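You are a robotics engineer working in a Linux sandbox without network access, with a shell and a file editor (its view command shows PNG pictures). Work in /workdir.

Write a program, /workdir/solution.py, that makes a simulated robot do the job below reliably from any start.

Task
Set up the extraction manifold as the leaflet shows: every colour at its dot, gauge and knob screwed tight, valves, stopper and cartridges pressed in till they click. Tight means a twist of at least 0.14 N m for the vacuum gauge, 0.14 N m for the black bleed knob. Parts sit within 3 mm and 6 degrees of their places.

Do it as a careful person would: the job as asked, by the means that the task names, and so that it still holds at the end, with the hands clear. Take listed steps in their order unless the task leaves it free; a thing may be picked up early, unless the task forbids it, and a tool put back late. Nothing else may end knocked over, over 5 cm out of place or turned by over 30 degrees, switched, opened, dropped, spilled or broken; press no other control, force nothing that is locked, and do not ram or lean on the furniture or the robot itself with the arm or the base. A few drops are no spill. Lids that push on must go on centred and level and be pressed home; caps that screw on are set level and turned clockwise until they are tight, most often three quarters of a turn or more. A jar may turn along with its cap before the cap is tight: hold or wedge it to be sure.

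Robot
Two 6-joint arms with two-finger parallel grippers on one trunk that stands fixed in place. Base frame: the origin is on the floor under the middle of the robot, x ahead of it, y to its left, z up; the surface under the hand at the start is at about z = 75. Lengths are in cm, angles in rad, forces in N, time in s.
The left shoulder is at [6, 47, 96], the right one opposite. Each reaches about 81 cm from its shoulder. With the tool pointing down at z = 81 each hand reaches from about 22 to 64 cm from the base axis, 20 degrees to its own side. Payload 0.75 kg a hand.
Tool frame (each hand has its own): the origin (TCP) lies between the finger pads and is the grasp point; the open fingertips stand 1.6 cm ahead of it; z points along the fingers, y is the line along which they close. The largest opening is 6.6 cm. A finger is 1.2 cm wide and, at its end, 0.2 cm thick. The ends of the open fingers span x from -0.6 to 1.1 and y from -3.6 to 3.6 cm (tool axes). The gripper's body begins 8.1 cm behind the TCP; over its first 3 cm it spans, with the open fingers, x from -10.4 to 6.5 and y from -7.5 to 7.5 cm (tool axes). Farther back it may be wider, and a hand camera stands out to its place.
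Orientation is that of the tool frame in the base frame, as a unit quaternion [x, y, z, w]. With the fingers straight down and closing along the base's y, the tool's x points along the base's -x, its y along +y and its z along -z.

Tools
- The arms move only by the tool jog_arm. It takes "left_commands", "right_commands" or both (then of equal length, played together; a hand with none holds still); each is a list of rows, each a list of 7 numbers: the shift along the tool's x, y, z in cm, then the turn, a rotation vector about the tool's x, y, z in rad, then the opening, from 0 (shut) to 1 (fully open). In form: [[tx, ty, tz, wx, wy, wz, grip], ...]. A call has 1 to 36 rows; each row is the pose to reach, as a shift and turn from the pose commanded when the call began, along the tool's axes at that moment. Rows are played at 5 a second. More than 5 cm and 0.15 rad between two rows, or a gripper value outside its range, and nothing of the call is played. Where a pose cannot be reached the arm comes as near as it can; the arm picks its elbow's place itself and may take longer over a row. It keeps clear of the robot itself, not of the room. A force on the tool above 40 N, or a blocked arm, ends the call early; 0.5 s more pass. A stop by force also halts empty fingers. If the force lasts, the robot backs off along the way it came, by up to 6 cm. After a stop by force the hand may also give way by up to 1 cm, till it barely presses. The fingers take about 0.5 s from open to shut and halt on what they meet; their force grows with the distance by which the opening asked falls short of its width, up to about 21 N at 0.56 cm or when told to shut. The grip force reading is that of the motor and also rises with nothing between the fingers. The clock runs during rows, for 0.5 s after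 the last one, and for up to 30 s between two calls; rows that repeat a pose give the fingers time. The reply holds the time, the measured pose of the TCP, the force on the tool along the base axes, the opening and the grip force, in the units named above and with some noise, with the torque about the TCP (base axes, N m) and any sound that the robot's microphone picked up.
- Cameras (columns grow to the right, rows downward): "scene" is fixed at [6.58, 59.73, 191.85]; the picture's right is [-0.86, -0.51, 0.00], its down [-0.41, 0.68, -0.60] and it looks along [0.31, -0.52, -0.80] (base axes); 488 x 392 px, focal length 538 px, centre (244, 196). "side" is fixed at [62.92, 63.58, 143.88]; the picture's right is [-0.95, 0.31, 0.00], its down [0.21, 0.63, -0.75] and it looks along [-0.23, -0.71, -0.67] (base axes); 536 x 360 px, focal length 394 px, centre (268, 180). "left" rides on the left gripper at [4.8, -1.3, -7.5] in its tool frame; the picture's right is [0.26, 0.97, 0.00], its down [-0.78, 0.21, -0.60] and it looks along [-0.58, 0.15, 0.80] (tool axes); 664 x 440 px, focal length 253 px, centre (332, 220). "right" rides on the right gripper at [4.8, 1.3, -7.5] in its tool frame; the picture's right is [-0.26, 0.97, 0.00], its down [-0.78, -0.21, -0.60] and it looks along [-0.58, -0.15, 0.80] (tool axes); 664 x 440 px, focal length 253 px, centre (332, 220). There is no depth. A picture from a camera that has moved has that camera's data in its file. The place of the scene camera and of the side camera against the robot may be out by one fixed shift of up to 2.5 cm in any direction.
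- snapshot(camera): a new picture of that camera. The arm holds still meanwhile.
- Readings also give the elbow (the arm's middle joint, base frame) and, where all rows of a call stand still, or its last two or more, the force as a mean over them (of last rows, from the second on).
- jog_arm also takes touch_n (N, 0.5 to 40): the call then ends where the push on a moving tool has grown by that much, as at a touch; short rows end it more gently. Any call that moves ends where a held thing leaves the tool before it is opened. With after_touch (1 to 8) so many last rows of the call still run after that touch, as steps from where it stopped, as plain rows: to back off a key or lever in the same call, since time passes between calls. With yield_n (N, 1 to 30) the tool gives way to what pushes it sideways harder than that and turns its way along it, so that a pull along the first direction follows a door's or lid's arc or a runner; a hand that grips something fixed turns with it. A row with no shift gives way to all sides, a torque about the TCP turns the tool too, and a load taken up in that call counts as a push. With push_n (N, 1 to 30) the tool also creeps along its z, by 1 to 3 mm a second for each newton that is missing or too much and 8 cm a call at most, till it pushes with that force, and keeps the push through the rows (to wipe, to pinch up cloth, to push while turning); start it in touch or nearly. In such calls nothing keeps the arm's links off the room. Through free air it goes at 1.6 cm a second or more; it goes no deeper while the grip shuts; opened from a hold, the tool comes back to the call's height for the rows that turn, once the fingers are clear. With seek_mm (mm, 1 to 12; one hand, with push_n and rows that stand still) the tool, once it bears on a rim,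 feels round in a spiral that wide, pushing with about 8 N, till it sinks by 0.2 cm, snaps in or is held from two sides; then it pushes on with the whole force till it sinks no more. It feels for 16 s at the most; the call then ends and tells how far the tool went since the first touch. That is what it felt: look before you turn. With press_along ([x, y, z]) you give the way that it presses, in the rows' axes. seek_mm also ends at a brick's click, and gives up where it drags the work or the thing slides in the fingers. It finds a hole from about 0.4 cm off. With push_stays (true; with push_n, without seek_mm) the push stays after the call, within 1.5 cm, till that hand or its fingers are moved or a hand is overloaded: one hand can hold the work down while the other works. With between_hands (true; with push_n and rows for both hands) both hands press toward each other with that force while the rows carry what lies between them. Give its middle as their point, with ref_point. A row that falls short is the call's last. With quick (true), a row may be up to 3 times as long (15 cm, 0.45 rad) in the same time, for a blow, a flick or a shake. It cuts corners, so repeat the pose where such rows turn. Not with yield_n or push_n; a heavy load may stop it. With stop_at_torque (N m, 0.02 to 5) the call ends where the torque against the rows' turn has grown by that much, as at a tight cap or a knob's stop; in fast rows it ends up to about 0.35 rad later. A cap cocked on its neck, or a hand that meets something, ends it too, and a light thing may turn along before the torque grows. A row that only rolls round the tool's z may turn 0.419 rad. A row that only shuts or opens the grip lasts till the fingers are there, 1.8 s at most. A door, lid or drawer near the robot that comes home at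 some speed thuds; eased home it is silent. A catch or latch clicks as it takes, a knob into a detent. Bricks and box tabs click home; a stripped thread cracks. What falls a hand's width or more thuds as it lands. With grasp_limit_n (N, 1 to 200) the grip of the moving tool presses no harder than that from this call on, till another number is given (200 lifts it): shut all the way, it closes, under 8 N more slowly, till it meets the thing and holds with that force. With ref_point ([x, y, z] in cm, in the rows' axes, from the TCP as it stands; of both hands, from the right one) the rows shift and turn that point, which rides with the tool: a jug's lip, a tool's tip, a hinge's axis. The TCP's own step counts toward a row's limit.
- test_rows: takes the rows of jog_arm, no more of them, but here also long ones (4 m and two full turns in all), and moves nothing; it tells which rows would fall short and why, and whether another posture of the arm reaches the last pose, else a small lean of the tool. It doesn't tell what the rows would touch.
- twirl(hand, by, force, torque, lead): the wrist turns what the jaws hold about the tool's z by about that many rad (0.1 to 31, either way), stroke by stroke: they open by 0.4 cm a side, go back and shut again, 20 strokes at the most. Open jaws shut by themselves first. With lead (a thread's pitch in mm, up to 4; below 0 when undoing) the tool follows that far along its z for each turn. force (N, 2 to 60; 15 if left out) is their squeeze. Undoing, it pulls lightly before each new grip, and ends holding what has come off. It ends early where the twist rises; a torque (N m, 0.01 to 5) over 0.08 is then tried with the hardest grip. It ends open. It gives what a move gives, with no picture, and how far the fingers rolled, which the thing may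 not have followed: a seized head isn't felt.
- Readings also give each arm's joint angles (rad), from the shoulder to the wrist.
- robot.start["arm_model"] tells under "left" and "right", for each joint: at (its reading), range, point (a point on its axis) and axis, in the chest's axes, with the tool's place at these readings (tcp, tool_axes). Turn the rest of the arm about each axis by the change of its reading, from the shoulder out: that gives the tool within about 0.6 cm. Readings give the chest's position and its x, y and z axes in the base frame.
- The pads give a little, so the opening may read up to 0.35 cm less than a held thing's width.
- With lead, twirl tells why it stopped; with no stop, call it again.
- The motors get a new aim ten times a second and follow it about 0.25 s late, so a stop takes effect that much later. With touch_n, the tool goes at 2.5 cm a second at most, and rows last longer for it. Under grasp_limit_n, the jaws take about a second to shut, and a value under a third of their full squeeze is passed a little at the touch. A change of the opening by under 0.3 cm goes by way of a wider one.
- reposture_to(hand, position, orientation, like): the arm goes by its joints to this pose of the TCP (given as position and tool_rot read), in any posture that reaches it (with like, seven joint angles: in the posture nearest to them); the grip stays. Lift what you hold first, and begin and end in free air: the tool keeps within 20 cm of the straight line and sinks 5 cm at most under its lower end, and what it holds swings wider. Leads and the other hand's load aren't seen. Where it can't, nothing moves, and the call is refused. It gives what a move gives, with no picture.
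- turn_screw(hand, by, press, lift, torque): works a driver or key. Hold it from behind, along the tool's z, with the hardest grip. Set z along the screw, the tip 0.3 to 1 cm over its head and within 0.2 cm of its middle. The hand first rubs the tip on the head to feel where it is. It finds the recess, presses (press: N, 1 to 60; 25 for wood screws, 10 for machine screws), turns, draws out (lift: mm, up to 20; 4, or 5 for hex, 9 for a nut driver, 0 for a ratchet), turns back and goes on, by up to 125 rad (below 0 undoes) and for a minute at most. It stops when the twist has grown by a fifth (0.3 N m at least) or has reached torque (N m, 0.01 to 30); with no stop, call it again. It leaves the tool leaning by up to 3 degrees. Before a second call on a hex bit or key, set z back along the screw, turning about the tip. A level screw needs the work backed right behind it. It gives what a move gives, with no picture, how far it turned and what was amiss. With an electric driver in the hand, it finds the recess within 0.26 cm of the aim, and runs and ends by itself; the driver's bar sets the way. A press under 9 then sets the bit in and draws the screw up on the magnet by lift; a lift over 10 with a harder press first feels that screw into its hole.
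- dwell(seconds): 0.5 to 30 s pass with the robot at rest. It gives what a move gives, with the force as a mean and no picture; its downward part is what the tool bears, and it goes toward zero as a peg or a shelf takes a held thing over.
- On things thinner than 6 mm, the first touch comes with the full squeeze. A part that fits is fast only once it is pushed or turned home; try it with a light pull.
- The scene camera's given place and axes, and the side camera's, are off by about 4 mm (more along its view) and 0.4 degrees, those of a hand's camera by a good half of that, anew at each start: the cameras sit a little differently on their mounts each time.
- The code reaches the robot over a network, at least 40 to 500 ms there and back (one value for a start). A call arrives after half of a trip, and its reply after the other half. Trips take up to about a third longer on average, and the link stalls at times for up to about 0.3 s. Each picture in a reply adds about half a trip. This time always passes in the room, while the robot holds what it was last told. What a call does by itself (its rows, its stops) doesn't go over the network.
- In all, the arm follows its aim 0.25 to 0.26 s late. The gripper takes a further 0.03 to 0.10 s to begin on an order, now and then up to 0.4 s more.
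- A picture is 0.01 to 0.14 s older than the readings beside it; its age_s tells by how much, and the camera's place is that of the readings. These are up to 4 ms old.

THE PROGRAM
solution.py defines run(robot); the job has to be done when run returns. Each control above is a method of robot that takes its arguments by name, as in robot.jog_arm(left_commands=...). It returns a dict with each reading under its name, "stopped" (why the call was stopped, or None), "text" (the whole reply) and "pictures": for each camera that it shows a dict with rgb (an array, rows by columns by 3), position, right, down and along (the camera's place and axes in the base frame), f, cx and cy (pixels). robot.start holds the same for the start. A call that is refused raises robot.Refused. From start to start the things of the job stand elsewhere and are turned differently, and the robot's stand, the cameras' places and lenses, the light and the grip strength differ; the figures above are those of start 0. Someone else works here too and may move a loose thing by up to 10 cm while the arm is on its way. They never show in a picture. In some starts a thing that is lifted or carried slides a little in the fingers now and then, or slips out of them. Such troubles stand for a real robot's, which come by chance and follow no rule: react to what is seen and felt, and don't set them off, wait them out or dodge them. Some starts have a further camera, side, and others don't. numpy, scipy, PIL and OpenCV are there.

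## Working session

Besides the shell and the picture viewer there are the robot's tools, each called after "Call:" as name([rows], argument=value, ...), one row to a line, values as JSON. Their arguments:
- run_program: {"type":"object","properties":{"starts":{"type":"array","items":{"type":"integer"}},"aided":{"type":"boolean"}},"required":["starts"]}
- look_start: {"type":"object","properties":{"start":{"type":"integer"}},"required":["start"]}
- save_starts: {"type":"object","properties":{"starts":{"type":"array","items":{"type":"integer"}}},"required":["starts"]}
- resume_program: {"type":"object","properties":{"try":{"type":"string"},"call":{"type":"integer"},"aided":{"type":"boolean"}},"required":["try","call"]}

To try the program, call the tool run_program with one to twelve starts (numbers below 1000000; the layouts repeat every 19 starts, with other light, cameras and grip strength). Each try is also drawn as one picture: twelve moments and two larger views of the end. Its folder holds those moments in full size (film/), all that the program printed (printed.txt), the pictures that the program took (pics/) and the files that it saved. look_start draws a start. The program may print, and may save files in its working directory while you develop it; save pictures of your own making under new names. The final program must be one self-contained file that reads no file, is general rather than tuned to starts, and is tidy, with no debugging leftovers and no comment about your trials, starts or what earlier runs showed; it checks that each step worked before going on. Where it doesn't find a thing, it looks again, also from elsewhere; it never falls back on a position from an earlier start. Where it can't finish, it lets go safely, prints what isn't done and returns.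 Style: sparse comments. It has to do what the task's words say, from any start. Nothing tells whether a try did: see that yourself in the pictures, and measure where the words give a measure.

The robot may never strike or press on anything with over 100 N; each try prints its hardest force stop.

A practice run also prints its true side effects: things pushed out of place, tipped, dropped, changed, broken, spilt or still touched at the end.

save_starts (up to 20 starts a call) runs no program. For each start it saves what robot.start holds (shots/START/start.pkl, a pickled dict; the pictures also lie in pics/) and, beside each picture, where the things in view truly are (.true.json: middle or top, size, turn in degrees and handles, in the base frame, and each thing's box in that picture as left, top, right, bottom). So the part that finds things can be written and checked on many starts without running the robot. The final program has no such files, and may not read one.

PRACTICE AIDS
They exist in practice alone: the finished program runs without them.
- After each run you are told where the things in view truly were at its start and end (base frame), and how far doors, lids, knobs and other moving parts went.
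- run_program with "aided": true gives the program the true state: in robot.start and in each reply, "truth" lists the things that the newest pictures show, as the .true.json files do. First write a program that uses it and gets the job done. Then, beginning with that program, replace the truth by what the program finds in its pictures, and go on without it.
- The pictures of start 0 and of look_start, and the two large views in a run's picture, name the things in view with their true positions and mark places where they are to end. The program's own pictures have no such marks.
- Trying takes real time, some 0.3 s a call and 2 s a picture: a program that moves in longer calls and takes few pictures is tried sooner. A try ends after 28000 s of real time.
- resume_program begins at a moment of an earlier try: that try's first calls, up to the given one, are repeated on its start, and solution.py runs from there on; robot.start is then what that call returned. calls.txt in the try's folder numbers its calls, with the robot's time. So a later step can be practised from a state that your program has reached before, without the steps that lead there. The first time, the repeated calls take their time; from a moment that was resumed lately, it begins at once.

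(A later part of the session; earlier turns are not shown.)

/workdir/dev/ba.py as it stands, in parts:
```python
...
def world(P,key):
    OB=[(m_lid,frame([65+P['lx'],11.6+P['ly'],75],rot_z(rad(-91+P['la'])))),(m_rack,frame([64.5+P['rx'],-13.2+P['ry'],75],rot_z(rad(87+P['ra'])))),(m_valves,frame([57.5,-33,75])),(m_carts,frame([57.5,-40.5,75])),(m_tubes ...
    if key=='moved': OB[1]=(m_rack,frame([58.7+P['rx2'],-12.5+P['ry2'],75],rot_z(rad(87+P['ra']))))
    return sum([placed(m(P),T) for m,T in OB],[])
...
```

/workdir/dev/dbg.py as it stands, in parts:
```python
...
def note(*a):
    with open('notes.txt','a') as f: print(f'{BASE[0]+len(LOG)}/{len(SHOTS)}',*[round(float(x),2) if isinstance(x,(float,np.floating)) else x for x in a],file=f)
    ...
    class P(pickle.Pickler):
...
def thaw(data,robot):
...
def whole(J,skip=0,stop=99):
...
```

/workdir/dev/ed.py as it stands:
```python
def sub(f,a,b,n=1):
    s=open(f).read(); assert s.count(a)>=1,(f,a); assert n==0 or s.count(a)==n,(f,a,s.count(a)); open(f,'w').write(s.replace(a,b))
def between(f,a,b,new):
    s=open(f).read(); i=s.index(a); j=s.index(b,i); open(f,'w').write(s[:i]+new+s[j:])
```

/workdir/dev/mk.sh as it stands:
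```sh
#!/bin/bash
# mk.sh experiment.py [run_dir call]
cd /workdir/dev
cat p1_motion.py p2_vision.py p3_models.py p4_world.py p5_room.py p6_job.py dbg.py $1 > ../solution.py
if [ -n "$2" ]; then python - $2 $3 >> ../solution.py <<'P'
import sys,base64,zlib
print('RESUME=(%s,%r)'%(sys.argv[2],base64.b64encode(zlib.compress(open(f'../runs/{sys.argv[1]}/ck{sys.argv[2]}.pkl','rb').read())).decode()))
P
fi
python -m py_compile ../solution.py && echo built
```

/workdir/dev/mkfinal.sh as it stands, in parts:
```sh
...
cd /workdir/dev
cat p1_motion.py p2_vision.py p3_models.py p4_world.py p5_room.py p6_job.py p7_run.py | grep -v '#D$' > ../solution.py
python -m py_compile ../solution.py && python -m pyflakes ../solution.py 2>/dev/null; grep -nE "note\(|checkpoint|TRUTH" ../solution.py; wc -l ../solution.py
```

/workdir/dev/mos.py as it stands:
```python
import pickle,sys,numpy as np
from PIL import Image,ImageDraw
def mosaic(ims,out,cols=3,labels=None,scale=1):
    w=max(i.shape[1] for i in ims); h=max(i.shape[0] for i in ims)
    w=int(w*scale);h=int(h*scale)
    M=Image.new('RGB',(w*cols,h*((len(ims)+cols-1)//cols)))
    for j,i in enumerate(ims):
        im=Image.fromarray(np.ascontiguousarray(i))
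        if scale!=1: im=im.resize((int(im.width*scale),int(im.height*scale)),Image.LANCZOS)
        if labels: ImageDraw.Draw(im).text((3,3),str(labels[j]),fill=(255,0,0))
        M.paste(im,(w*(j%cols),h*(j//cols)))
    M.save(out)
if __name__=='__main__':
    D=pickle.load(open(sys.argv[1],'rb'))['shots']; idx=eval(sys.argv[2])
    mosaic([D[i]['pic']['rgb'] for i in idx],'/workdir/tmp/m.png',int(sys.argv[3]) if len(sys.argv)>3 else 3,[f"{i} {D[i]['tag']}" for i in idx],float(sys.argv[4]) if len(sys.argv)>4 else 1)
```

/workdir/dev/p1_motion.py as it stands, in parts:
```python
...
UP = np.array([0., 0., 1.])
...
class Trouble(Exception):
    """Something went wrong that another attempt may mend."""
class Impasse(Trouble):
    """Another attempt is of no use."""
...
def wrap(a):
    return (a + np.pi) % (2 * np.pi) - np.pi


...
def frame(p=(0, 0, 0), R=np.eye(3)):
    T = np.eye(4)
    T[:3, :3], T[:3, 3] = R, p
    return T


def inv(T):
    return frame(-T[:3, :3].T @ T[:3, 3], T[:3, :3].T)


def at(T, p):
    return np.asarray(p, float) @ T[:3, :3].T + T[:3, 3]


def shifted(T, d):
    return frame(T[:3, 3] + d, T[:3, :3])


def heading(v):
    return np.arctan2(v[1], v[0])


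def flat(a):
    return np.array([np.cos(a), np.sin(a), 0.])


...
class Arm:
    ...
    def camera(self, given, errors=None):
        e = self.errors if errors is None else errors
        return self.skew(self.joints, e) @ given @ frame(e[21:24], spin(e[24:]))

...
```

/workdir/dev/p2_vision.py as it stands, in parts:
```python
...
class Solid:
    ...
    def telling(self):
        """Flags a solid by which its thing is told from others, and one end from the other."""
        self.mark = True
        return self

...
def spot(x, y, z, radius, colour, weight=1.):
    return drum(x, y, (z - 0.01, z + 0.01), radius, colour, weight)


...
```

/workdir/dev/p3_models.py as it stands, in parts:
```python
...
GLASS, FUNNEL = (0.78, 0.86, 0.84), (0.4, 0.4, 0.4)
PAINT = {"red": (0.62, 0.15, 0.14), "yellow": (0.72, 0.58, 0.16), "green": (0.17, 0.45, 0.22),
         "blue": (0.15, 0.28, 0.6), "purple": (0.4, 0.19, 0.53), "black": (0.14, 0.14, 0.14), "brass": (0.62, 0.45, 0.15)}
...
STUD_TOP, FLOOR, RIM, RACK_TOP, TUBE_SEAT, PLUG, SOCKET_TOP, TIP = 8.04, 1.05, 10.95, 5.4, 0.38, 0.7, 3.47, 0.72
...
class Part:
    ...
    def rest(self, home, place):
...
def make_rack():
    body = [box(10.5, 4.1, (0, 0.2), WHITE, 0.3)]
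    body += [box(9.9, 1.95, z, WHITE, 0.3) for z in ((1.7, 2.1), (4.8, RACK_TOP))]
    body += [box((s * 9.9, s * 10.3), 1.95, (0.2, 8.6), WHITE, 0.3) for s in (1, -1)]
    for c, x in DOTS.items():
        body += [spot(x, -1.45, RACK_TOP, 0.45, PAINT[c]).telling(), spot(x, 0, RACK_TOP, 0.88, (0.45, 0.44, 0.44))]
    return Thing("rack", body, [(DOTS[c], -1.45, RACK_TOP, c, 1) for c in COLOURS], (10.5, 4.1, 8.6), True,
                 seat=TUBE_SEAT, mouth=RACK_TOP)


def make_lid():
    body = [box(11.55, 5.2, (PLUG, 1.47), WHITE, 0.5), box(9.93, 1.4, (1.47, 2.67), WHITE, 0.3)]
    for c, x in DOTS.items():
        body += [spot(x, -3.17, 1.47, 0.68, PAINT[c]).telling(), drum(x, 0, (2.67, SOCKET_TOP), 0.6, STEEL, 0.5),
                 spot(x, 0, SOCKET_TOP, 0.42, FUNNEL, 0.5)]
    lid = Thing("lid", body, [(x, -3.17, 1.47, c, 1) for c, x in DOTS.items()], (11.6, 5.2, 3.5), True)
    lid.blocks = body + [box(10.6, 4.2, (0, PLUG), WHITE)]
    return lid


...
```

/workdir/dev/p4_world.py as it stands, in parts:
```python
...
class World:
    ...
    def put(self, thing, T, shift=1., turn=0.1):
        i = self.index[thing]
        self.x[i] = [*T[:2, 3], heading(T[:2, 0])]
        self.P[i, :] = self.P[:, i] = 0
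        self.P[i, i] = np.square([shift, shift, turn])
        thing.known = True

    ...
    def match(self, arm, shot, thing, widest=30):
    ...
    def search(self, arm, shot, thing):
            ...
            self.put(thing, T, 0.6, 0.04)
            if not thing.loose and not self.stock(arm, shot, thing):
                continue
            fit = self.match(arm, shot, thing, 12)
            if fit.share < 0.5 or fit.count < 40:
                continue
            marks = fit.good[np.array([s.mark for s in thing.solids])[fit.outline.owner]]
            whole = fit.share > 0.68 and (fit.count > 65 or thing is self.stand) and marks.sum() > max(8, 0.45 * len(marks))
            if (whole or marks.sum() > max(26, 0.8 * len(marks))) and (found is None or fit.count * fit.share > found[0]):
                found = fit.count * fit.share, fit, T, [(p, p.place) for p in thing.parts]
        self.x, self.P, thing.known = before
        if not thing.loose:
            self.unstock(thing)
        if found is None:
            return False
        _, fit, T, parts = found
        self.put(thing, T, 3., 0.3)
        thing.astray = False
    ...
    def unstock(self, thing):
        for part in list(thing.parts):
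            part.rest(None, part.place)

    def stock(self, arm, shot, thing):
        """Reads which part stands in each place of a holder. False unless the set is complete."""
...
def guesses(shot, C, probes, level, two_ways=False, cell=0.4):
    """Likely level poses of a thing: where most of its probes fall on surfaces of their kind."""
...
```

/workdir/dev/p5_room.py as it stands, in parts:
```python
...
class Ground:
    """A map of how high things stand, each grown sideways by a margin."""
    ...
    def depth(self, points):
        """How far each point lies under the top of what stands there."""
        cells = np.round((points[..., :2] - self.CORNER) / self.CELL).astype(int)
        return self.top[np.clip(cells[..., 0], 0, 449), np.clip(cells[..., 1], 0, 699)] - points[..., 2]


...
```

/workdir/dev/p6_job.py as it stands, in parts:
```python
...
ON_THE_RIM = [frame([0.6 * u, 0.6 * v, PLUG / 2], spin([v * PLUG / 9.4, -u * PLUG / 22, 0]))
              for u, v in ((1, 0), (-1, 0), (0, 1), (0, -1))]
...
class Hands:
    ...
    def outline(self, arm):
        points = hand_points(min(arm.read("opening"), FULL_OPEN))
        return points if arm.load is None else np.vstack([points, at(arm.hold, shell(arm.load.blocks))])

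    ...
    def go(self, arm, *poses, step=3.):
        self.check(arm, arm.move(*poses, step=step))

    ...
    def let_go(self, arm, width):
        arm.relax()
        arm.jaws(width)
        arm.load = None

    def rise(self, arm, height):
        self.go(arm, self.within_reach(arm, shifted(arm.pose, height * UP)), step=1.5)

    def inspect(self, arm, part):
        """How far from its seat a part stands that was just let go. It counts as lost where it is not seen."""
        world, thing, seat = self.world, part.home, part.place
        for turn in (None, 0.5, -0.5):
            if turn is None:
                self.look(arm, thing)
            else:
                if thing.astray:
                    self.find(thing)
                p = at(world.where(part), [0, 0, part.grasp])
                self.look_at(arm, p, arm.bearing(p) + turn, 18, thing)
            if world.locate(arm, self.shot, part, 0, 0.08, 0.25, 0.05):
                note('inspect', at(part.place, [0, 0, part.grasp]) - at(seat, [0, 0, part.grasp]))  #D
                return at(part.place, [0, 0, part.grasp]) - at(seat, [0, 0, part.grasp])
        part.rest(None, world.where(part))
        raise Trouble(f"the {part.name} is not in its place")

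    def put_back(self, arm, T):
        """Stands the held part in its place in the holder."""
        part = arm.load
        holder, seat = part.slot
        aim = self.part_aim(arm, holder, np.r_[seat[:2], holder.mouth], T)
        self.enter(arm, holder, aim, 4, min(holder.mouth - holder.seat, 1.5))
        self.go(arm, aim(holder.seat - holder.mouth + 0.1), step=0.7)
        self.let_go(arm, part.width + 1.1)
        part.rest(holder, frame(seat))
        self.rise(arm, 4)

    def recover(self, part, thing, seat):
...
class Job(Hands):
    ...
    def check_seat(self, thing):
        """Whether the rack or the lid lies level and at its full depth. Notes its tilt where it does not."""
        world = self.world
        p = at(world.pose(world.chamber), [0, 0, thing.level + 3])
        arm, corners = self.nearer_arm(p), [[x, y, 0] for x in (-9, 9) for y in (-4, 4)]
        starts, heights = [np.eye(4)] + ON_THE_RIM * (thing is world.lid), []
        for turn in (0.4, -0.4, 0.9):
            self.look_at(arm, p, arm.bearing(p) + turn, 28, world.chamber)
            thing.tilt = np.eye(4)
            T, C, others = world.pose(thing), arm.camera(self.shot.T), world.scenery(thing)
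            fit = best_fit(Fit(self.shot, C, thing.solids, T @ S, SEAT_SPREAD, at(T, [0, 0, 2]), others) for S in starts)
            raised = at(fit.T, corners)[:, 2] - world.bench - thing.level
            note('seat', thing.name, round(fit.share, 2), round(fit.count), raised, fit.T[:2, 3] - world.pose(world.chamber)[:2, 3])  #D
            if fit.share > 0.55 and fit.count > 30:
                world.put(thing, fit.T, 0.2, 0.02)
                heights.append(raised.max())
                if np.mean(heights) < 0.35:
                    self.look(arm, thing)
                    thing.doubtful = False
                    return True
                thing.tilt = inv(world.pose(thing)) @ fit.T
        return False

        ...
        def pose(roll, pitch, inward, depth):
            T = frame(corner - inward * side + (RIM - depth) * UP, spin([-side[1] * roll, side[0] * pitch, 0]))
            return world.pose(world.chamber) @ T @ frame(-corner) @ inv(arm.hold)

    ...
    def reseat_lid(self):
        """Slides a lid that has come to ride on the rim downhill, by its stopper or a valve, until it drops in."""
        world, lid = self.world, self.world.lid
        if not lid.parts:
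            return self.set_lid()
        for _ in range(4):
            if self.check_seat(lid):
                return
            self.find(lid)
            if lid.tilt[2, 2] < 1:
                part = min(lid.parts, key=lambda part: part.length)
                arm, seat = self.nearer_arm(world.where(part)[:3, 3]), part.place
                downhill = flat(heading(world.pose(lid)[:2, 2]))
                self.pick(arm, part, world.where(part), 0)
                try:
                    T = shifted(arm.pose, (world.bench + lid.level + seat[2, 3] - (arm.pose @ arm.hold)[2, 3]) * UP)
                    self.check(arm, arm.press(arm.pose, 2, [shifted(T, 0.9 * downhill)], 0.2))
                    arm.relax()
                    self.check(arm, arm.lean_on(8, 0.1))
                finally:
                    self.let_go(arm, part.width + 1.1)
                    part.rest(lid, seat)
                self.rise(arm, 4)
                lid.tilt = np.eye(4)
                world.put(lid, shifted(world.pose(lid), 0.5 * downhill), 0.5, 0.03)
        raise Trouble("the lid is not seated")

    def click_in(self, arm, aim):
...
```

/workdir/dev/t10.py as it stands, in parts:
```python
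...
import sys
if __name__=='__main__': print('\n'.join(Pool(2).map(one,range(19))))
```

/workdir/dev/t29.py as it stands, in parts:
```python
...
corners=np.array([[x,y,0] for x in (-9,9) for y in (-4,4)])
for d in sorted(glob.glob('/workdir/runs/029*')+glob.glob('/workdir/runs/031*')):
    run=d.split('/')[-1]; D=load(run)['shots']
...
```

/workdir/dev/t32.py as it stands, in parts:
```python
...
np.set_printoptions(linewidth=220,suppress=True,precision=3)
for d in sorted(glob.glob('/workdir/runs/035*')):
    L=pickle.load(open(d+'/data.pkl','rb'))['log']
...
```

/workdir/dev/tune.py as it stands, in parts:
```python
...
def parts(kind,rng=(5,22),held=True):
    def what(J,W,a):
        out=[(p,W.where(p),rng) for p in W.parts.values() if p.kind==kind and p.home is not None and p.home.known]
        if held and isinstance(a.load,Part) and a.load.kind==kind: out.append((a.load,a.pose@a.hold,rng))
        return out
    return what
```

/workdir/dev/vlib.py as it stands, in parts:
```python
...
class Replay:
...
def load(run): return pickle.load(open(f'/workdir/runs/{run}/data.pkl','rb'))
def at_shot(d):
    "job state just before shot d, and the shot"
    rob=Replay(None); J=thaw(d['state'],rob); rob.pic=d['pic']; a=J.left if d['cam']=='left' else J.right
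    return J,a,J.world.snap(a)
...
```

View /workdir/tmp/m.png

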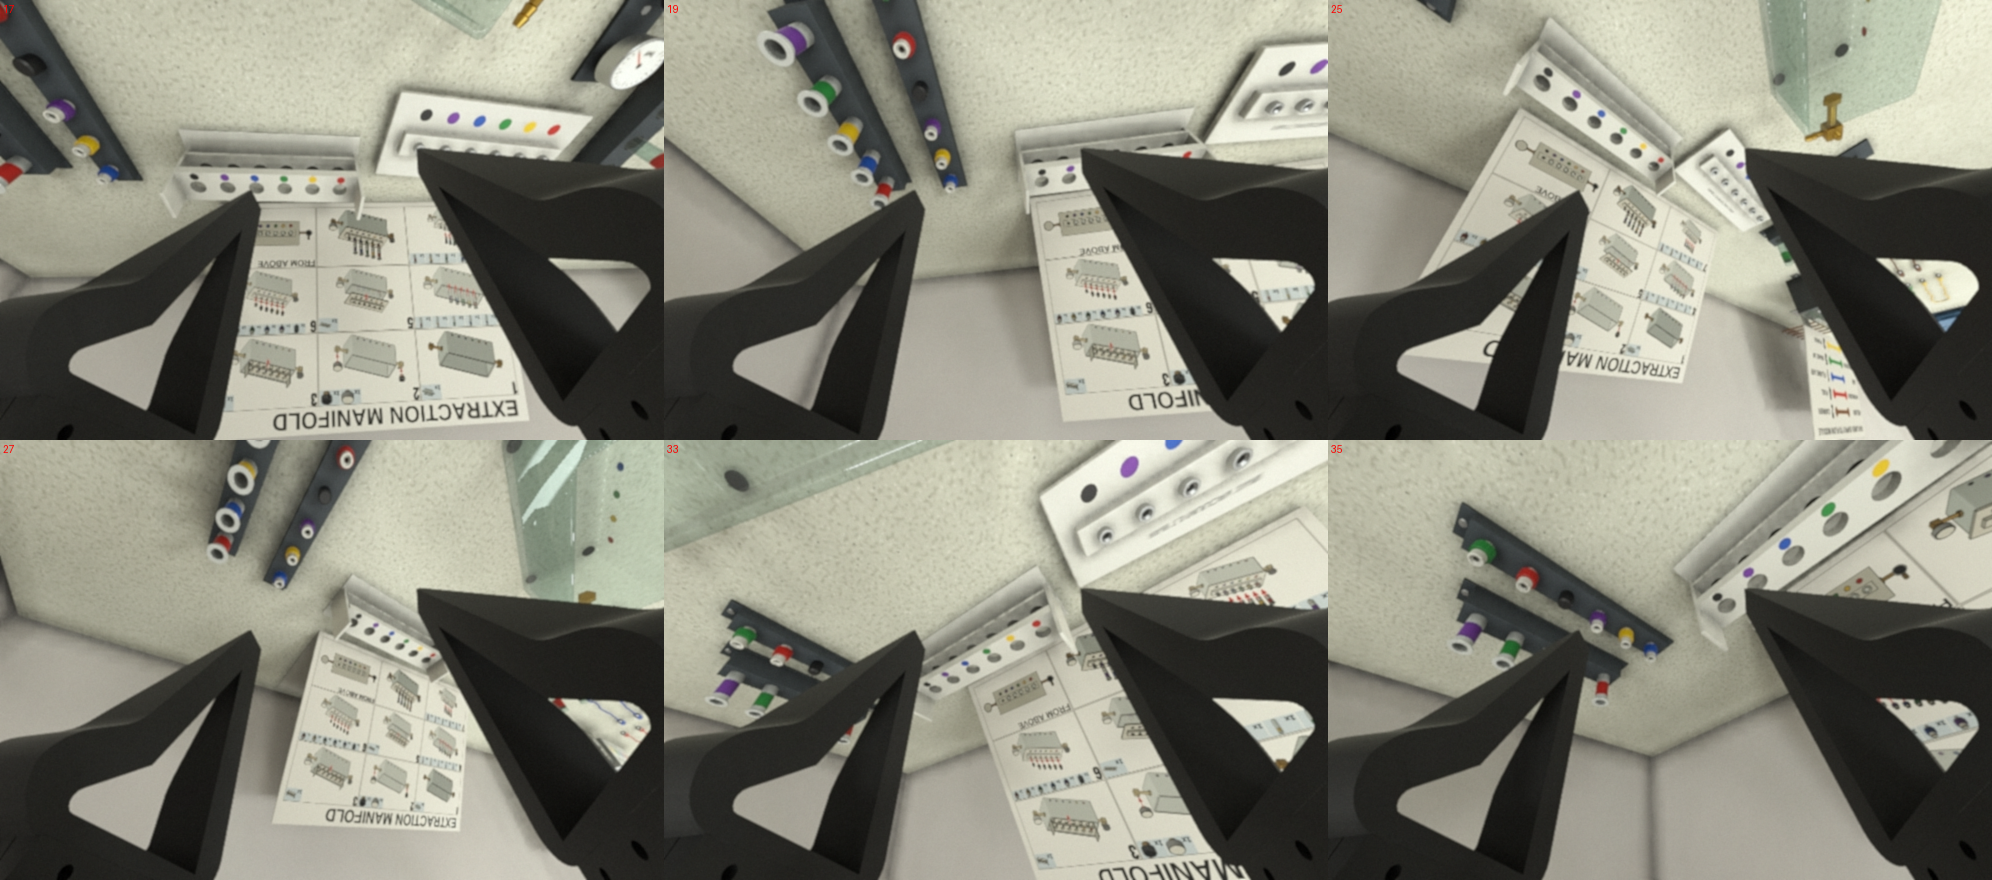

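```bash
cd /workdir/dev; cat > t39.py <<'E'
from vlib import *
import glob,sys
from multiprocessing import Pool
def one(d):
    run=d.split('/')[-1]; D=load(run)['shots']; out=[]
    n=40 if run.startswith('041') else 16
    Wt=thaw(D[min(16,len(D)-1) if '154' not in run or run.startswith('041') else 48]['state'],Replay(None)).world
    truth={t.name:Wt.pose(t) for t in Wt.things}
    for i in list(range(8))+list(range(16,n)):
        J,a,shot=at_shot(D[i]); W=J.world
        for th in W.things:
            keep=(W.x.copy(),W.P.copy(),th.known); parts=[(p,p.place) for p in th.parts]
            for T in guesses(shot,a.camera(shot.T),th.probes,W.bench,th is W.chamber):
                if any(o.known and not o.loose and o is not th and (np.abs(at(inv(W.pose(o)), T[:3, 3])[:2]) < np.add(o.size[:2], 1)).all() for o in W.things): continue
                W.put(th,T,0.6,0.04)
                if not th.loose and not W.stock(a,shot,th): continue
                fit=W.match(a,shot,th,12)
                if fit.count<30: continue
                marks=fit.good[np.array([s.mark for s in th.solids])[fit.outline.owner]]
                off=np.linalg.norm((fit.T-truth[th.name])[:2,3]); turn=wrap(heading(fit.T[:2,0])-heading(truth[th.name][:2,0]))
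                if not th.loose and th is not W.stand: turn=wrap(2*turn)/2
                out.append((run,i,th.name,off<2.5 and abs(turn)<0.15,fit.share,fit.count,marks.sum(),len(marks),off,turn))
            W.x,W.P,th.known=keep
            W.unstock(th)
            for p,pl in parts: p.rest(th,pl)
    return out
if __name__=='__main__':
    runs=sorted(glob.glob('/workdir/runs/041*')+glob.glob('/workdir/runs/035*')+[r for r in glob.glob('/workdir/runs/038*') if '154' not in r]+glob.glob('/workdir/runs/029*'))
    with Pool(4) as p: R=sum(p.map(one,runs,1),[])
    pickle.dump(R,open('/workdir/tmp/t39.pkl','wb'))
E
nproc; time OMP_NUM_THREADS=1 OPENBLAS_NUM_THREADS=1 timeout 570 python t39.py
```

```text
2
real	5m11.631s
user	10m4.395s
sys	0m2.265s
```

```bash
cd /workdir/dev; cat > t40.py <<'E'
import pickle,numpy as np
R=pickle.load(open('/workdir/tmp/t39.pkl','rb'))
def old(r):
    _,_,n,ok,s,c,m,N,*_=r
    if s<0.5 or c<40: return False
    return (s>0.68 and (c>65 or n=='stand') and m>max(8,0.45*N)) or m>max(26,0.8*N)
def new(r,S=0.42,M=0.62):
    _,_,n,ok,s,c,m,N,*_=r
    if s<S or c<40: return False
    return (s>0.68 and (c>65 or n=='stand') and m>max(8,0.45*N)) or m>max(26,M*N)
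for n in sorted({r[2] for r in R}):
    T=[r for r in R if r[2]==n and r[3]]; F=[r for r in R if r[2]==n and not r[3]]
    print(n,'true',len(T),'old',sum(map(old,T)),'new',sum(map(new,T)),'| false',len(F),'old',sum(map(old,F)),'new',sum(map(new,F)))
    for r in sorted([f for f in F if f[6]>15 and f[4]>0.35],key=lambda r:-r[6]/max(r[7],1))[:6]: print('     ',r[0],r[1],'share %.2f count %.0f marks %.0f/%d off %.1f turn %.2f'%r[4:],old(r),new(r))
E
python t40.py
```

```text
cartridge holder true 396 old 394 new 394 | false 22 old 16 new 16
      029_start131 4 share 0.99 count 157 marks 28/28 off 2.7 turn -0.00 True True
      029_start131 4 share 0.99 count 157 marks 28/28 off 2.7 turn -0.00 True True
      029_start134 4 share 0.99 count 171 marks 25/26 off 2.9 turn -0.08 True True
      029_start134 4 share 0.99 count 175 marks 25/26 off 2.9 turn -0.08 True True
      038_start155 4 share 0.92 count 161 marks 25/26 off 2.7 turn -0.05 True True
      038_start155 4 share 0.93 count 160 marks 25/26 off 2.7 turn -0.05 True True
chamber true 443 old 225 new 226 | false 471 old 0 new 0
      041_start143 37 share 0.40 count 30 marks 24/24 off 3.2 turn 0.01 False False
      038_start151 3 share 0.41 count 71 marks 46/58 off 4.0 turn -0.02 False False
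lid true 231 old 209 new 219 | false 24 old 6 new 9
      035_start138 0 share 0.67 count 49 marks 40/40 off 3.9 turn -0.06 True True
      035_start143 0 share 0.88 count 92 marks 60/60 off 2.8 turn 0.08 True True
      029_start132 0 share 0.87 count 77 marks 48/50 off 4.3 turn 0.02 True True
      041_start143 0 share 0.82 count 87 marks 57/60 off 2.9 turn 0.09 True True
      041_start157 0 share 0.57 count 41 marks 35/40 off 3.5 turn -0.06 True True
      038_start157 0 share 0.56 count 41 marks 34/40 off 3.5 turn -0.06 True True
rack true 140 old 107 new 113 | false 71 old 10 new 24
      029_start136 4 share 0.79 count 89 marks 40/40 off 3.2 turn -0.03 True True
      035_start143 3 share 0.90 count 85 marks 40/40 off 2.6 turn 0.02 True True
      038_start155 4 share 0.80 count 94 marks 40/40 off 3.4 turn -0.03 True True
      038_start160 1 share 0.51 count 57 marks 45/47 off 28.2 turn 0.12 True True
      029_start134 1 share 0.54 count 60 marks 45/48 off 27.5 turn -0.31 True True
      038_start153 1 share 0.52 count 59 marks 44/49 off 28.0 turn -0.30 True True
stand true 217 old 177 new 177 | false 76 old 24 new 24
      035_start143 0 share 0.97 count 75 marks 20/20 off 3.2 turn 0.06 True True
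      035_start143 0 share 0.97 count 74 marks 20/20 off 3.2 turn 0.05 True True
      041_start143 0 share 0.97 count 74 marks 20/20 off 3.2 turn 0.06 True True
      041_start143 0 share 0.97 count 74 marks 20/20 off 3.2 turn 0.05 True True
      038_start151 0 share 0.92 count 72 marks 19/20 off 4.1 turn -0.03 True True
      038_start151 0 share 0.92 count 73 marks 19/20 off 4.1 turn -0.02 True True
tube holder true 294 old 264 new 292 | false 28 old 14 new 20
      038_start152 0 share 0.99 count 119 marks 49/51 off 2.5 turn -0.01 True True
      038_start152 0 share 0.99 count 119 marks 49/51 off 2.5 turn -0.01 True True
      029_start132 0 share 0.99 count 119 marks 49/51 off 4.1 turn -0.03 True True
      029_start132 0 share 0.99 count 119 marks 49/51 off 4.1 turn -0.03 True True
      029_start132 0 share 0.99 count 119 marks 49/51 off 4.1 turn -0.03 True True
      029_start132 0 share 0.99 count 119 marks 49/51 off 4.1 turn -0.03 True True
valve holder true 258 old 252 new 252 | false 8 old 6 new 6
      029_start131 4 share 0.90 count 106 marks 21/23 off 2.6 turn -0.00 True True
      029_start131 4 share 0.90 count 106 marks 21/23 off 2.6 turn -0.00 True True
      041_start143 3 share 0.72 count 76 marks 17/26 off 2.7 turn 0.03 True True
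      041_start143 3 share 0.72 count 76 marks 17/26 off 2.7 turn 0.03 True True
      035_start143 3 share 0.71 count 74 marks 15/26 off 3.0 turn 0.03 True True
      035_start143 3 share 0.71 count 74 marks 15/26 off 3.0 turn 0.03 True True
```

```bash
cd /workdir/dev; cat >> t40.py <<'E'
print()
for r in R:
    if (r[8]>6 or abs(r[9])>0.25) and (new(r) or r[6]>20 and r[4]>0.35): print(r[2],r[0],r[1],'share %.2f count %.0f marks %.0f/%d off %.1f turn %.2f'%r[4:],old(r),new(r))
print()
for r in R:
    if r[3] and r[2]=='rack' and not old(r): print(r[2],r[0],r[1],'share %.2f count %.0f marks %.0f/%d off %.1f turn %.2f'%r[4:],old(r),new(r))
E
python t40.py | sed -n '/^$/,$p'; for r in 038_start160 029_start134 038_start153; do head -9 ../runs/$r/notes.txt | cut -c1-150; done
```

```text
rack 029_start125 1 share 0.39 count 44 marks 30/49 off 29.5 turn -0.34 False False
rack 029_start128 1 share 0.49 count 53 marks 40/47 off 28.9 turn 2.94 False True
rack 029_start129 1 share 0.52 count 56 marks 42/47 off 31.6 turn 0.00 True True
rack 029_start130 1 share 0.48 count 52 marks 38/49 off 28.6 turn -0.33 False True
rack 029_start131 1 share 0.49 count 54 marks 40/48 off 32.2 turn -2.95 False True
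rack 029_start132 1 share 0.39 count 44 marks 30/47 off 28.0 turn 3.13 False False
rack 029_start133 1 share 0.39 count 45 marks 30/49 off 27.1 turn -3.06 False False
rack 029_start134 1 share 0.54 count 60 marks 45/48 off 27.5 turn -0.31 True True
rack 029_start135 1 share 0.46 count 49 marks 32/47 off 28.5 turn -0.01 False True
rack 029_start136 1 share 0.45 count 48 marks 35/47 off 29.2 turn 0.12 False True
rack 035_start137 1 share 0.39 count 44 marks 31/48 off 27.2 turn -0.04 False False
lid 035_start137 4 share 0.43 count 40 marks 25/45 off 25.4 turn 0.17 False False
lid 035_start138 4 share 0.38 count 36 marks 28/50 off 27.7 turn 0.12 False False
rack 035_start140 1 share 0.52 count 55 marks 39/47 off 32.8 turn -2.47 True True
rack 035_start141 1 share 0.45 count 49 marks 34/44 off 28.9 turn 0.12 False True
rack 035_start142 1 share 0.39 count 44 marks 31/47 off 30.8 turn 0.17 False False
rack 035_start143 1 share 0.48 count 50 marks 33/43 off 42.6 turn 1.46 False True
stand 035_start143 7 share 0.87 count 40 marks 10/10 off 0.7 turn -3.11 True True
rack 035_start144 1 share 0.41 count 47 marks 31/49 off 29.4 turn -0.34 False False
lid 035_start145 0 share 0.51 count 43 marks 32/40 off 25.7 turn 0.02 False True
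rack 035_start145 1 share 0.41 count 47 marks 32/49 off 27.6 turn -0.07 False False
rack 035_start146 1 share 0.35 count 41 marks 27/48 off 28.9 turn -0.04 False False
rack 035_start147 1 share 0.37 count 41 marks 27/47 off 29.8 turn 2.94 False False
rack 035_start148 1 share 0.52 count 57 marks 40/47 off 31.6 turn -0.00 True True
lid 035_start148 4 share 0.36 count 39 marks 26/51 off 31.6 turn -0.02 False False
rack 038_start149 1 share 0.36 count 39 marks 25/49 off 29.2 turn -0.33 False False
rack 038_start150 1 share 0.45 count 46 marks 33/46 off 32.2 turn -2.95 False True
rack 038_start151 1 share 0.49 count 56 marks 43/49 off 27.4 turn -3.13 False True
rack 038_start152 1 share 0.37 count 42 marks 27/49 off 26.7 turn -3.07 False False
rack 038_start153 1 share 0.52 count 59 marks 44/49 off 28.0 turn -0.30 True True
rack 038_start155 1 share 0.42 count 43 marks 30/43 off 29.3 turn 0.12 False False
rack 038_start156 1 share 0.46 count 52 marks 40/48 off 26.9 turn -0.04 False True
lid 038_start156 4 share 0.38 count 36 marks 23/45 off 25.5 turn 0.18 False False
rack 038_start159 1 share 0.50 count 54 marks 37/47 off 32.8 turn -2.48 False True
rack 038_start160 0 share 0.36 count 32 marks 29/36 off 27.5 turn 0.15 False False
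rack 038_start160 1 share 0.51 count 57 marks 45/47 off 28.2 turn 0.12 True True
rack 041_start143 1 share 0.51 count 53 marks 34/44 off 42.0 turn 1.45 False True
stand 041_start143 7 share 0.89 count 41 marks 10/10 off 0.7 turn -3.11 True True
stand 041_start143 38 share 0.72 count 42 marks 10/12 off 0.0 turn -3.13 True True
lid 041_start145 0 share 0.51 count 43 marks 32/40 off 25.7 turn 0.03 False True
rack 041_start145 1 share 0.44 count 50 marks 31/49 off 27.7 turn -0.07 False True
stand 041_start145 38 share 0.70 count 54 marks 11/17 off 0.2 turn -3.14 True True
stand 041_start145 38 share 0.69 count 52 marks 10/16 off 0.2 turn 3.14 True True
rack 041_start149 1 share 0.36 count 39 marks 25/49 off 29.2 turn -0.33 False False
stand 041_start149 38 share 0.70 count 55 marks 14/18 off 0.3 turn -3.14 True True
rack 041_start154 1 share 0.51 count 56 marks 40/48 off 27.9 turn -0.01 True True
rack 041_start156 1 share 0.49 count 56 marks 43/49 off 26.8 turn -0.04 False True
lid 041_start156 4 share 0.40 count 38 marks 27/45 off 25.4 turn 0.18 False False
lid 041_start157 4 share 0.36 count 32 marks 25/46 off 27.9 turn 0.07 False False
stand 041_start157 38 share 0.76 count 43 marks 10/12 off 0.2 turn -3.14 True True

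rack 029_start125 4 share 0.72 count 41 marks 19/19 off 2.0 turn 0.08 False False
rack 029_start130 0 share 0.66 count 40 marks 23/24 off 2.0 turn -0.02 False False
rack 029_start132 4 share 0.69 count 45 marks 20/24 off 1.9 turn 0.06 False False
rack 035_start137 0 share 0.79 count 52 marks 24/24 off 0.3 turn 0.05 False False
rack 035_start138 4 share 0.64 count 77 marks 36/46 off 0.9 turn -0.01 False True
rack 035_start139 0 share 0.56 count 38 marks 21/24 off 1.0 turn -0.02 False False
rack 035_start139 4 share 0.74 count 51 marks 24/24 off 1.7 turn 0.05 False False
rack 035_start141 0 share 0.70 count 46 marks 24/24 off 1.0 turn -0.00 False False
rack 035_start142 0 share 0.77 count 52 marks 24/24 off 1.0 turn 0.03 False False
rack 035_start146 0 share 0.78 count 54 marks 22/22 off 0.8 turn 0.01 False False
rack 035_start148 2 share 0.87 count 38 marks 34/35 off 0.6 turn -0.01 False False
rack 038_start149 0 share 0.72 count 40 marks 19/20 off 2.0 turn -0.02 False False
rack 038_start151 4 share 0.61 count 40 marks 17/24 off 1.9 turn 0.07 False False
rack 038_start155 0 share 0.71 count 33 marks 16/16 off 1.0 turn 0.01 False False
rack 038_start156 0 share 0.67 count 44 marks 23/24 off 0.4 turn 0.06 False False
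rack 038_start158 0 share 0.66 count 44 marks 23/24 off 1.3 turn -0.03 False False
rack 038_start158 4 share 0.89 count 63 marks 24/24 off 1.5 turn 0.05 False False
rack 038_start160 0 share 0.67 count 45 marks 23/24 off 1.0 turn 0.02 False False
rack 041_start143 27 share 0.82 count 56 marks 24/24 off 0.1 turn -0.01 False False
rack 041_start143 33 share 0.67 count 51 marks 24/24 off 0.2 turn -0.00 False False
rack 041_start149 0 share 0.72 count 40 marks 19/20 off 2.1 turn -0.02 False False
rack 041_start149 19 share 0.58 count 42 marks 22/23 off 0.1 turn -0.01 False False
rack 041_start149 35 share 0.74 count 64 marks 25/25 off 0.2 turn 0.00 False False
rack 041_start154 6 share 0.62 count 71 marks 38/48 off 0.6 turn -0.00 False True
rack 041_start154 17 share 0.52 count 74 marks 37/48 off 0.1 turn -0.00 False True
rack 041_start154 19 share 0.45 count 31 marks 14/21 off 0.1 turn -0.01 False False
rack 041_start154 25 share 0.57 count 76 marks 36/48 off 0.1 turn -0.01 False True
rack 041_start154 33 share 0.60 count 81 marks 32/44 off 0.2 turn -0.01 False True
rack 041_start156 0 share 0.67 count 46 marks 23/24 off 0.4 turn 0.05 False False
rack 041_start156 19 share 0.64 count 45 marks 26/29 off 0.1 turn -0.00 False False
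rack 041_start157 7 share 0.63 count 68 marks 32/44 off 0.4 turn -0.01 False True
rack 041_start157 24 share 0.54 count 61 marks 27/44 off 0.0 turn 0.01 False False
rack 041_start157 33 share 0.64 count 36 marks 9/16 off 0.2 turn -0.03 False False
0/0 ## 0 finding the things
4/1 look left ['lid-', 'rac-', 'val-', 'car-', 'tub+', 'sta+', 'cha-'] [56.46 27.9  -0.02] [48.82 19.9  -0.02]
6/2 look left ['lid-', 'rac+', 'val-', 'car-', 'tub+', 'sta+', 'cha-'] [60.3 12.  -1.6] [57.76 26.58 -0.08]
8/3 look left ['lid-', 'rac-', 'val-', 'car-', 'tub+', 'sta+', 'cha-'] [57.58 26.75 -0.03] [49.89 18.83 -0.03]
10/4 look left ['lid-', 'rac-', 'val-', 'car+', 'tub-', 'sta+', 'cha+'] [ 56.22 -43.75   3.1 ] [49.36 19.1  -0.03]
13/5 look right ['lid-', 'rac+', 'val-', 'car+', 'tub-', 'sta-', 'cha-'] [ 63.98 -17.56  -1.68] [ 57.21 -42.53   3.11]
16/6 look right ['lid-', 'rac+', 'val-', 'car+', 'tub+', 'sta+', 'cha+'] [ 63.34 -16.68  -1.67] [ 56.91 -41.78   3.13]
18/7 look right ['lid-', 'rac+', 'val-', 'car+', 'tub-', 'sta-', 'cha+'] [ 63.33 -16.37  -1.66] [ 56.97 -41.48   3.13]
20/8 look right ['lid+', 'rac+', 'val+', 'car+', 'tub+', 'sta+', 'cha+'] [63.29 11.4  -1.56] [ 63.3  -16.16  -1.67]
0/0 ## 0 finding the things
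4/1 look left ['lid+', 'rac-', 'val-', 'car-', 'tub+', 'sta+', 'cha-'] [63.46  7.12 -1.63] [56.86 27.27  3.1 ]
6/2 look left ['lid+', 'rac-', 'val-', 'car-', 'tub+', 'sta+', 'cha-'] [63.75  8.53 -1.6 ] [56.42 28.33  3.14]
8/3 look left ['lid+', 'rac-', 'val-', 'car-', 'tub+', 'sta+', 'cha-'] [63.64  8.31 -1.61] [56.5  28.16  3.14]
10/4 look left ['lid+', 'rac-', 'val-', 'car+', 'tub-', 'sta+', 'cha-'] [63.69  8.3  -1.6 ] [ 56.82 -41.79   3.14]
13/5 look right ['lid-', 'rac+', 'val-', 'car+', 'tub-', 'sta-', 'cha-'] [ 63.74 -18.67  -1.32] [ 57.65 -41.31   3.14]
16/6 look right ['lid+', 'rac+', 'val-', 'car+', 'tub+', 'sta-', 'cha-'] [64.1   8.75 -1.59] [ 63.55 -18.42  -1.31]
18/7 look right ['lid-', 'rac+', 'val-', 'car+', 'tub-', 'sta-', 'cha+'] [ 63.68 -18.21  -1.31] [ 57.71 -40.93   3.15]
20/8 look right ['lid+', 'rac+', 'val+', 'car+', 'tub+', 'sta+', 'cha+'] [64.19  8.97 -1.6 ] [ 63.63 -17.9   -1.31]
0/0 ## 0 finding the things
4/1 look left ['lid-', 'rac-', 'val-', 'car-', 'tub+', 'sta+', 'cha-'] [56.82 27.25  3.11] [49.09 19.46 -0.03]
6/2 look left ['lid-', 'rac+', 'val-', 'car-', 'tub+', 'sta+', 'cha-'] [60.51  8.73 -1.66] [57.08 26.42  3.06]
8/3 look left ['lid-', 'rac-', 'val-', 'car-', 'tub+', 'sta+', 'cha-'] [57.24 26.45  3.1 ] [49.5  18.59 -0.03]
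10/4 look left ['lid-', 'rac-', 'val-', 'car+', 'tub+', 'sta+', 'cha-'] [ 56.34 -44.54  -0.03] [56.76 26.84  3.11]
13/5 look right ['lid-', 'rac+', 'val-', 'car+', 'tub-', 'sta-', 'cha-'] [ 64.42 -20.6   -1.35] [ 57.91 -43.1   -0.02]
16/6 look right ['lid-', 'rac+', 'val+', 'car+', 'tub+', 'sta-', 'cha-'] [ 63.75 -19.63  -1.32] [ 57.57 -34.83   3.14]
18/7 look right ['lid-', 'rac+', 'val+', 'car+', 'tub-', 'sta-', 'cha+'] [ 64.02 -19.2   -1.32] [ 57.86 -34.36   3.14]
20/8 look right ['lid+', 'rac+', 'val+', 'car+', 'tub+', 'sta+', 'cha+'] [64.69  8.34 -1.61] [ 63.97 -18.52  -1.32]
```

```bash
cd /workdir/dev; python - <<'E'
from ed import *
sub('p3_models.py','''        body += [spot(x, -1.45, RACK_TOP, 0.45, PAINT[c]).telling(), spot(x, 0, RACK_TOP, 0.88, (0.45, 0.44, 0.44))]
''','''        body += [spot(x, -1.45, RACK_TOP, 0.45, PAINT[c]).telling(),
                 spot(x, 0, RACK_TOP, 0.88, (0.45, 0.44, 0.44)).telling()]
''')
sub('t39.py',"for th in W.things:","for th in (W.lid,W.rack):")
sub('t39.py',"Pool(4)","Pool(2)")
E
time OMP_NUM_THREADS=1 OPENBLAS_NUM_THREADS=1 timeout 570 python t39.py; cat > t40.py <<'E'
import pickle,numpy as np
R=pickle.load(open('/workdir/tmp/t39.pkl','rb'))
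for n in ('rack','lid'):
    A=[r for r in R if r[2]==n and r[5]>=40]
    T=[r for r in A if r[8]<6 and abs(r[9])<0.25]; F=[r for r in A if not (r[8]<6 and abs(r[9])<0.25)]
    print(n,len(T),len(F))
    f=lambda r:'%s/%d s%.2f c%.0f m%.0f/%d=%.2f'%(r[0][-3:],r[1],*r[4:8],r[6]/r[7])
    print(' false best:',*[f(r) for r in sorted(F,key=lambda r:-r[6]/r[7])[:8]],sep='\n   ')
    print(' true worst:',*[f(r) for r in sorted(T,key=lambda r:r[6]/r[7])[:25]],sep='\n   ')
    print(' true lowest share',sorted(round(r[4],2) for r in T)[:15], 'false highest',sorted(round(r[4],2) for r in F)[-5:])
E
python t40.py
```

```text
rack 136 36
 false best:
   134/1 s0.54 c60 m58/98=0.59
   153/1 s0.52 c59 m58/100=0.58
   160/1 s0.51 c57 m57/100=0.57
   129/1 s0.52 c56 m55/97=0.57
   148/1 s0.52 c57 m53/97=0.55
   140/1 s0.52 c55 m53/97=0.54
   159/1 s0.50 c54 m52/97=0.54
   131/1 s0.49 c54 m53/98=0.54
 true worst:
   157/24 s0.54 c61 m55/87=0.63
   154/25 s0.57 c76 m71/108=0.66
   151/4 s0.61 c40 m37/54=0.69
   143/4 s0.66 c55 m53/77=0.69
   154/17 s0.52 c74 m70/100=0.70
   154/6 s0.62 c71 m66/94=0.70
   139/6 s0.63 c81 m75/104=0.72
   148/6 s0.61 c83 m78/108=0.72
   157/27 s0.67 c70 m62/85=0.73
   154/33 s0.60 c81 m76/104=0.73
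   157/7 s0.63 c68 m63/86=0.73
   151/6 s0.69 c84 m75/102=0.73
   148/4 s0.64 c70 m68/92=0.74
   143/4 s0.71 c57 m55/73=0.75
   158/0 s0.66 c44 m38/50=0.76
   153/4 s0.68 c63 m58/76=0.76
   156/25 s0.69 c88 m81/106=0.76
   154/35 s0.61 c86 m83/109=0.77
   132/6 s0.72 c87 m79/102=0.77
   138/6 s0.68 c86 m80/103=0.77
   156/4 s0.68 c63 m58/75=0.77
   156/33 s0.58 c76 m69/89=0.78
   132/4 s0.69 c45 m42/54=0.78
   143/32 s0.58 c52 m47/60=0.78
   145/0 s0.72 c61 m52/66=0.79
 true lowest share [0.52, 0.54, 0.57, 0.58, 0.58, 0.58, 0.6, 0.6, 0.61, 0.61, 0.61, 0.62, 0.63, 0.63, 0.63] false highest [0.52, 0.52, 0.52, 0.52, 0.54]
lid 236 3
 false best:
   145/0 s0.51 c43 m32/40=0.79
   145/0 s0.51 c43 m32/40=0.79
   137/4 s0.43 c40 m25/45=0.55
 true worst:
   160/0 s0.64 c52 m27/46=0.59
   151/0 s0.62 c53 m29/49=0.59
   128/0 s0.68 c70 m38/60=0.63
   151/1 s0.63 c58 m39/60=0.65
   160/1 s0.59 c55 m39/60=0.65
   154/17 s0.60 c73 m39/60=0.65
   130/0 s0.65 c51 m30/45=0.67
   153/0 s0.67 c54 m31/46=0.67
   134/1 s0.68 c65 m43/60=0.72
   153/1 s0.66 c63 m43/60=0.72
   156/1 s0.74 c71 m44/60=0.73
   128/1 s0.71 c67 m45/60=0.75
   151/3 s0.69 c79 m45/60=0.75
   149/0 s0.74 c51 m29/38=0.76
   149/0 s0.74 c51 m29/38=0.76
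   156/20 s0.76 c72 m42/54=0.78
   156/1 s0.77 c74 m47/60=0.78
   129/0 s0.78 c60 m34/43=0.79
   156/0 s0.78 c61 m35/44=0.80
   130/1 s0.76 c73 m48/60=0.80
   154/28 s0.81 c46 m27/33=0.81
   134/0 s0.76 c64 m39/48=0.81
   157/7 s0.78 c79 m49/60=0.81
   128/3 s0.77 c82 m49/60=0.82
   139/3 s0.76 c63 m49/60=0.82
 true lowest share [0.56, 0.57, 0.59, 0.6, 0.62, 0.63, 0.64, 0.65, 0.66, 0.67, 0.67, 0.68, 0.68, 0.69, 0.71] false highest [0.43, 0.51, 0.51]
real	1m0.158s
user	1m54.828s
sys	0m2.517s
```

```bash
cd /workdir/dev; python - <<'E'
from ed import *
sub('p3_models.py','''                 spot(x, 0, SOCKET_TOP, 0.42, FUNNEL, 0.5)]
    lid =''','''                 spot(x, 0, SOCKET_TOP, 0.42, FUNNEL, 0.5).telling()]
    lid =''')
E
time OMP_NUM_THREADS=1 OPENBLAS_NUM_THREADS=1 timeout 570 python t39.py; cat >> t40.py <<'E'
for n in ('rack','lid'):
    A=[r for r in R if r[2]==n and r[5]>=40]
    T=[r for r in A if r[8]<6 and abs(r[9])<0.25]; F=[r for r in A if not (r[8]<6 and abs(r[9])<0.25)]
    print(n,'sum true',sorted(round(r[4]+r[6]/r[7],2) for r in T)[:14],'false',sorted(round(r[4]+r[6]/r[7],2) for r in F)[-5:])
E
python t40.py | sed -n '/^lid/,$p'
```

```text
lid 236 3
 false best:
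   145/0 s0.51 c43 m33/43=0.76
   145/0 s0.51 c43 m33/43=0.76
   137/4 s0.43 c40 m26/56=0.46
 true worst:
   160/0 s0.64 c52 m27/46=0.59
   151/0 s0.62 c53 m29/49=0.59
   128/0 s0.68 c70 m38/60=0.63
   151/1 s0.63 c58 m39/60=0.65
   160/1 s0.59 c55 m39/60=0.65
   154/17 s0.60 c73 m39/60=0.65
   130/0 s0.65 c51 m30/45=0.67
   153/0 s0.67 c54 m31/46=0.67
   134/1 s0.68 c65 m43/60=0.72
   153/1 s0.66 c63 m43/60=0.72
   151/3 s0.69 c79 m47/64=0.73
   156/1 s0.74 c71 m44/60=0.73
   154/33 s0.72 c54 m45/61=0.74
   128/1 s0.71 c67 m45/60=0.75
   149/0 s0.74 c51 m29/38=0.76
   149/0 s0.74 c51 m29/38=0.76
   139/6 s0.83 c60 m27/35=0.77
   156/20 s0.76 c72 m42/54=0.78
   156/1 s0.77 c74 m47/60=0.78
   129/0 s0.78 c60 m34/43=0.79
   156/0 s0.78 c61 m35/44=0.80
   130/1 s0.76 c73 m48/60=0.80
   139/3 s0.76 c63 m49/61=0.80
   154/28 s0.81 c46 m27/33=0.81
   139/2 s0.84 c45 m34/42=0.81
 true lowest share [0.56, 0.57, 0.59, 0.6, 0.62, 0.63, 0.64, 0.65, 0.66, 0.67, 0.67, 0.68, 0.68, 0.69, 0.71] false highest [0.43, 0.51, 0.51]
rack sum true [np.float64(1.17), np.float64(1.21), np.float64(1.23), np.float64(1.29), np.float64(1.32), np.float64(1.33), np.float64(1.33), np.float64(1.34), np.float64(1.35), np.float64(1.35), np.float64(1.36), np.float64(1.36), np.float64(1.37), np.float64(1.38)] false [np.float64(1.07), np.float64(1.08), np.float64(1.08), np.float64(1.1), np.float64(1.13)]
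lid sum true [np.float64(1.21), np.float64(1.22), np.float64(1.24), np.float64(1.25), np.float64(1.28), np.float64(1.32), np.float64(1.32), np.float64(1.35), np.float64(1.37), np.float64(1.39), np.float64(1.42), np.float64(1.42), np.float64(1.43), np.float64(1.46)] false [np.float64(0.89), np.float64(1.27), np.float64(1.27)]
real	0m58.706s
user	1m53.446s
sys	0m1.159s
```

```bash
cd /workdir/dev; python - <<'E'
from ed import *
sub('p3_models.py','''FUNNEL, 0.5).telling()]
    lid =''','''FUNNEL, 0.5)]
    lid =''')
sub('p4_world.py','''            if (whole or marks.sum() > max(26, 0.8 * len(marks))) and (found is None or fit.count * fit.share > found[0]):
''','''            told = marks.sum() > max(26, (1.28 - fit.share) * len(marks))
            if (whole or told) and (found is None or fit.count * fit.share > found[0]):
''')
f='p6_job.py'
sub(f,'''    def inspect(self, arm, part):''','''    def leave(self, arm, part, home, place):
        """Lets go of a part and rises. A cartridge's flange may cling to a finger, and comes off it only sideways."""
        self.let_go(arm, part.width + 1.1)
        part.rest(home, place)
        if part.kind == "cartridge":
            ground = Ground(self.world, 0.15, part)
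            way = [shifted(arm.pose, d * flat(heading(arm.pose[:2, 0]))) for d in (0.9, 1.8, 2.7)]
            note('leave', max(ground.depth(at(T, self.outline(arm))).max() for T in way))  #D
            if all(ground.depth(at(T, self.outline(arm))).max() < 0 for T in way):
                self.go(arm, *way)
        self.rise(arm, 4)

    def inspect(self, arm, part):''')
sub(f,'''        self.let_go(arm, part.width + 1.1)
        part.rest(holder, frame(seat))
        self.rise(arm, 4)
''','''        self.leave(arm, part, holder, frame(seat))
''')
sub(f,'''        self.let_go(arm, part.width + 1.1)
        part.rest(lid, frame(mouth - TIP * UP))
        self.rise(arm, 4)
''','''        self.leave(arm, part, lid, frame(mouth - TIP * UP))
''')
sub(f,'''        starts, heights = [np.eye(4)] + ON_THE_RIM * (thing is world.lid), []
''','''        tall = sum(part.kind == "cartridge" for part in thing.parts) > 2
        starts, heights = [np.eye(4)] + ON_THE_RIM * tall, []
''')
sub(f,'''                world.put(lid, shifted(world.pose(lid), 0.5 * downhill), 0.5, 0.03)
        raise Trouble("the lid is not seated")
''','''                world.put(lid, shifted(world.pose(lid), 0.5 * downhill), 0.5, 0.03)
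        raise Impasse("the lid is not seated")
''')
E
cat > e14.py <<'E'


@guarded
def run(J):
    a=J.right; W=J.world; part=W.parts['blue cartridge']
    J.leave(a,part,W.lid,part.place); print(J.inspect(a,part))
    whole(J)
E
./mk.sh e14.py 038_start154 796
```

```text
built
```

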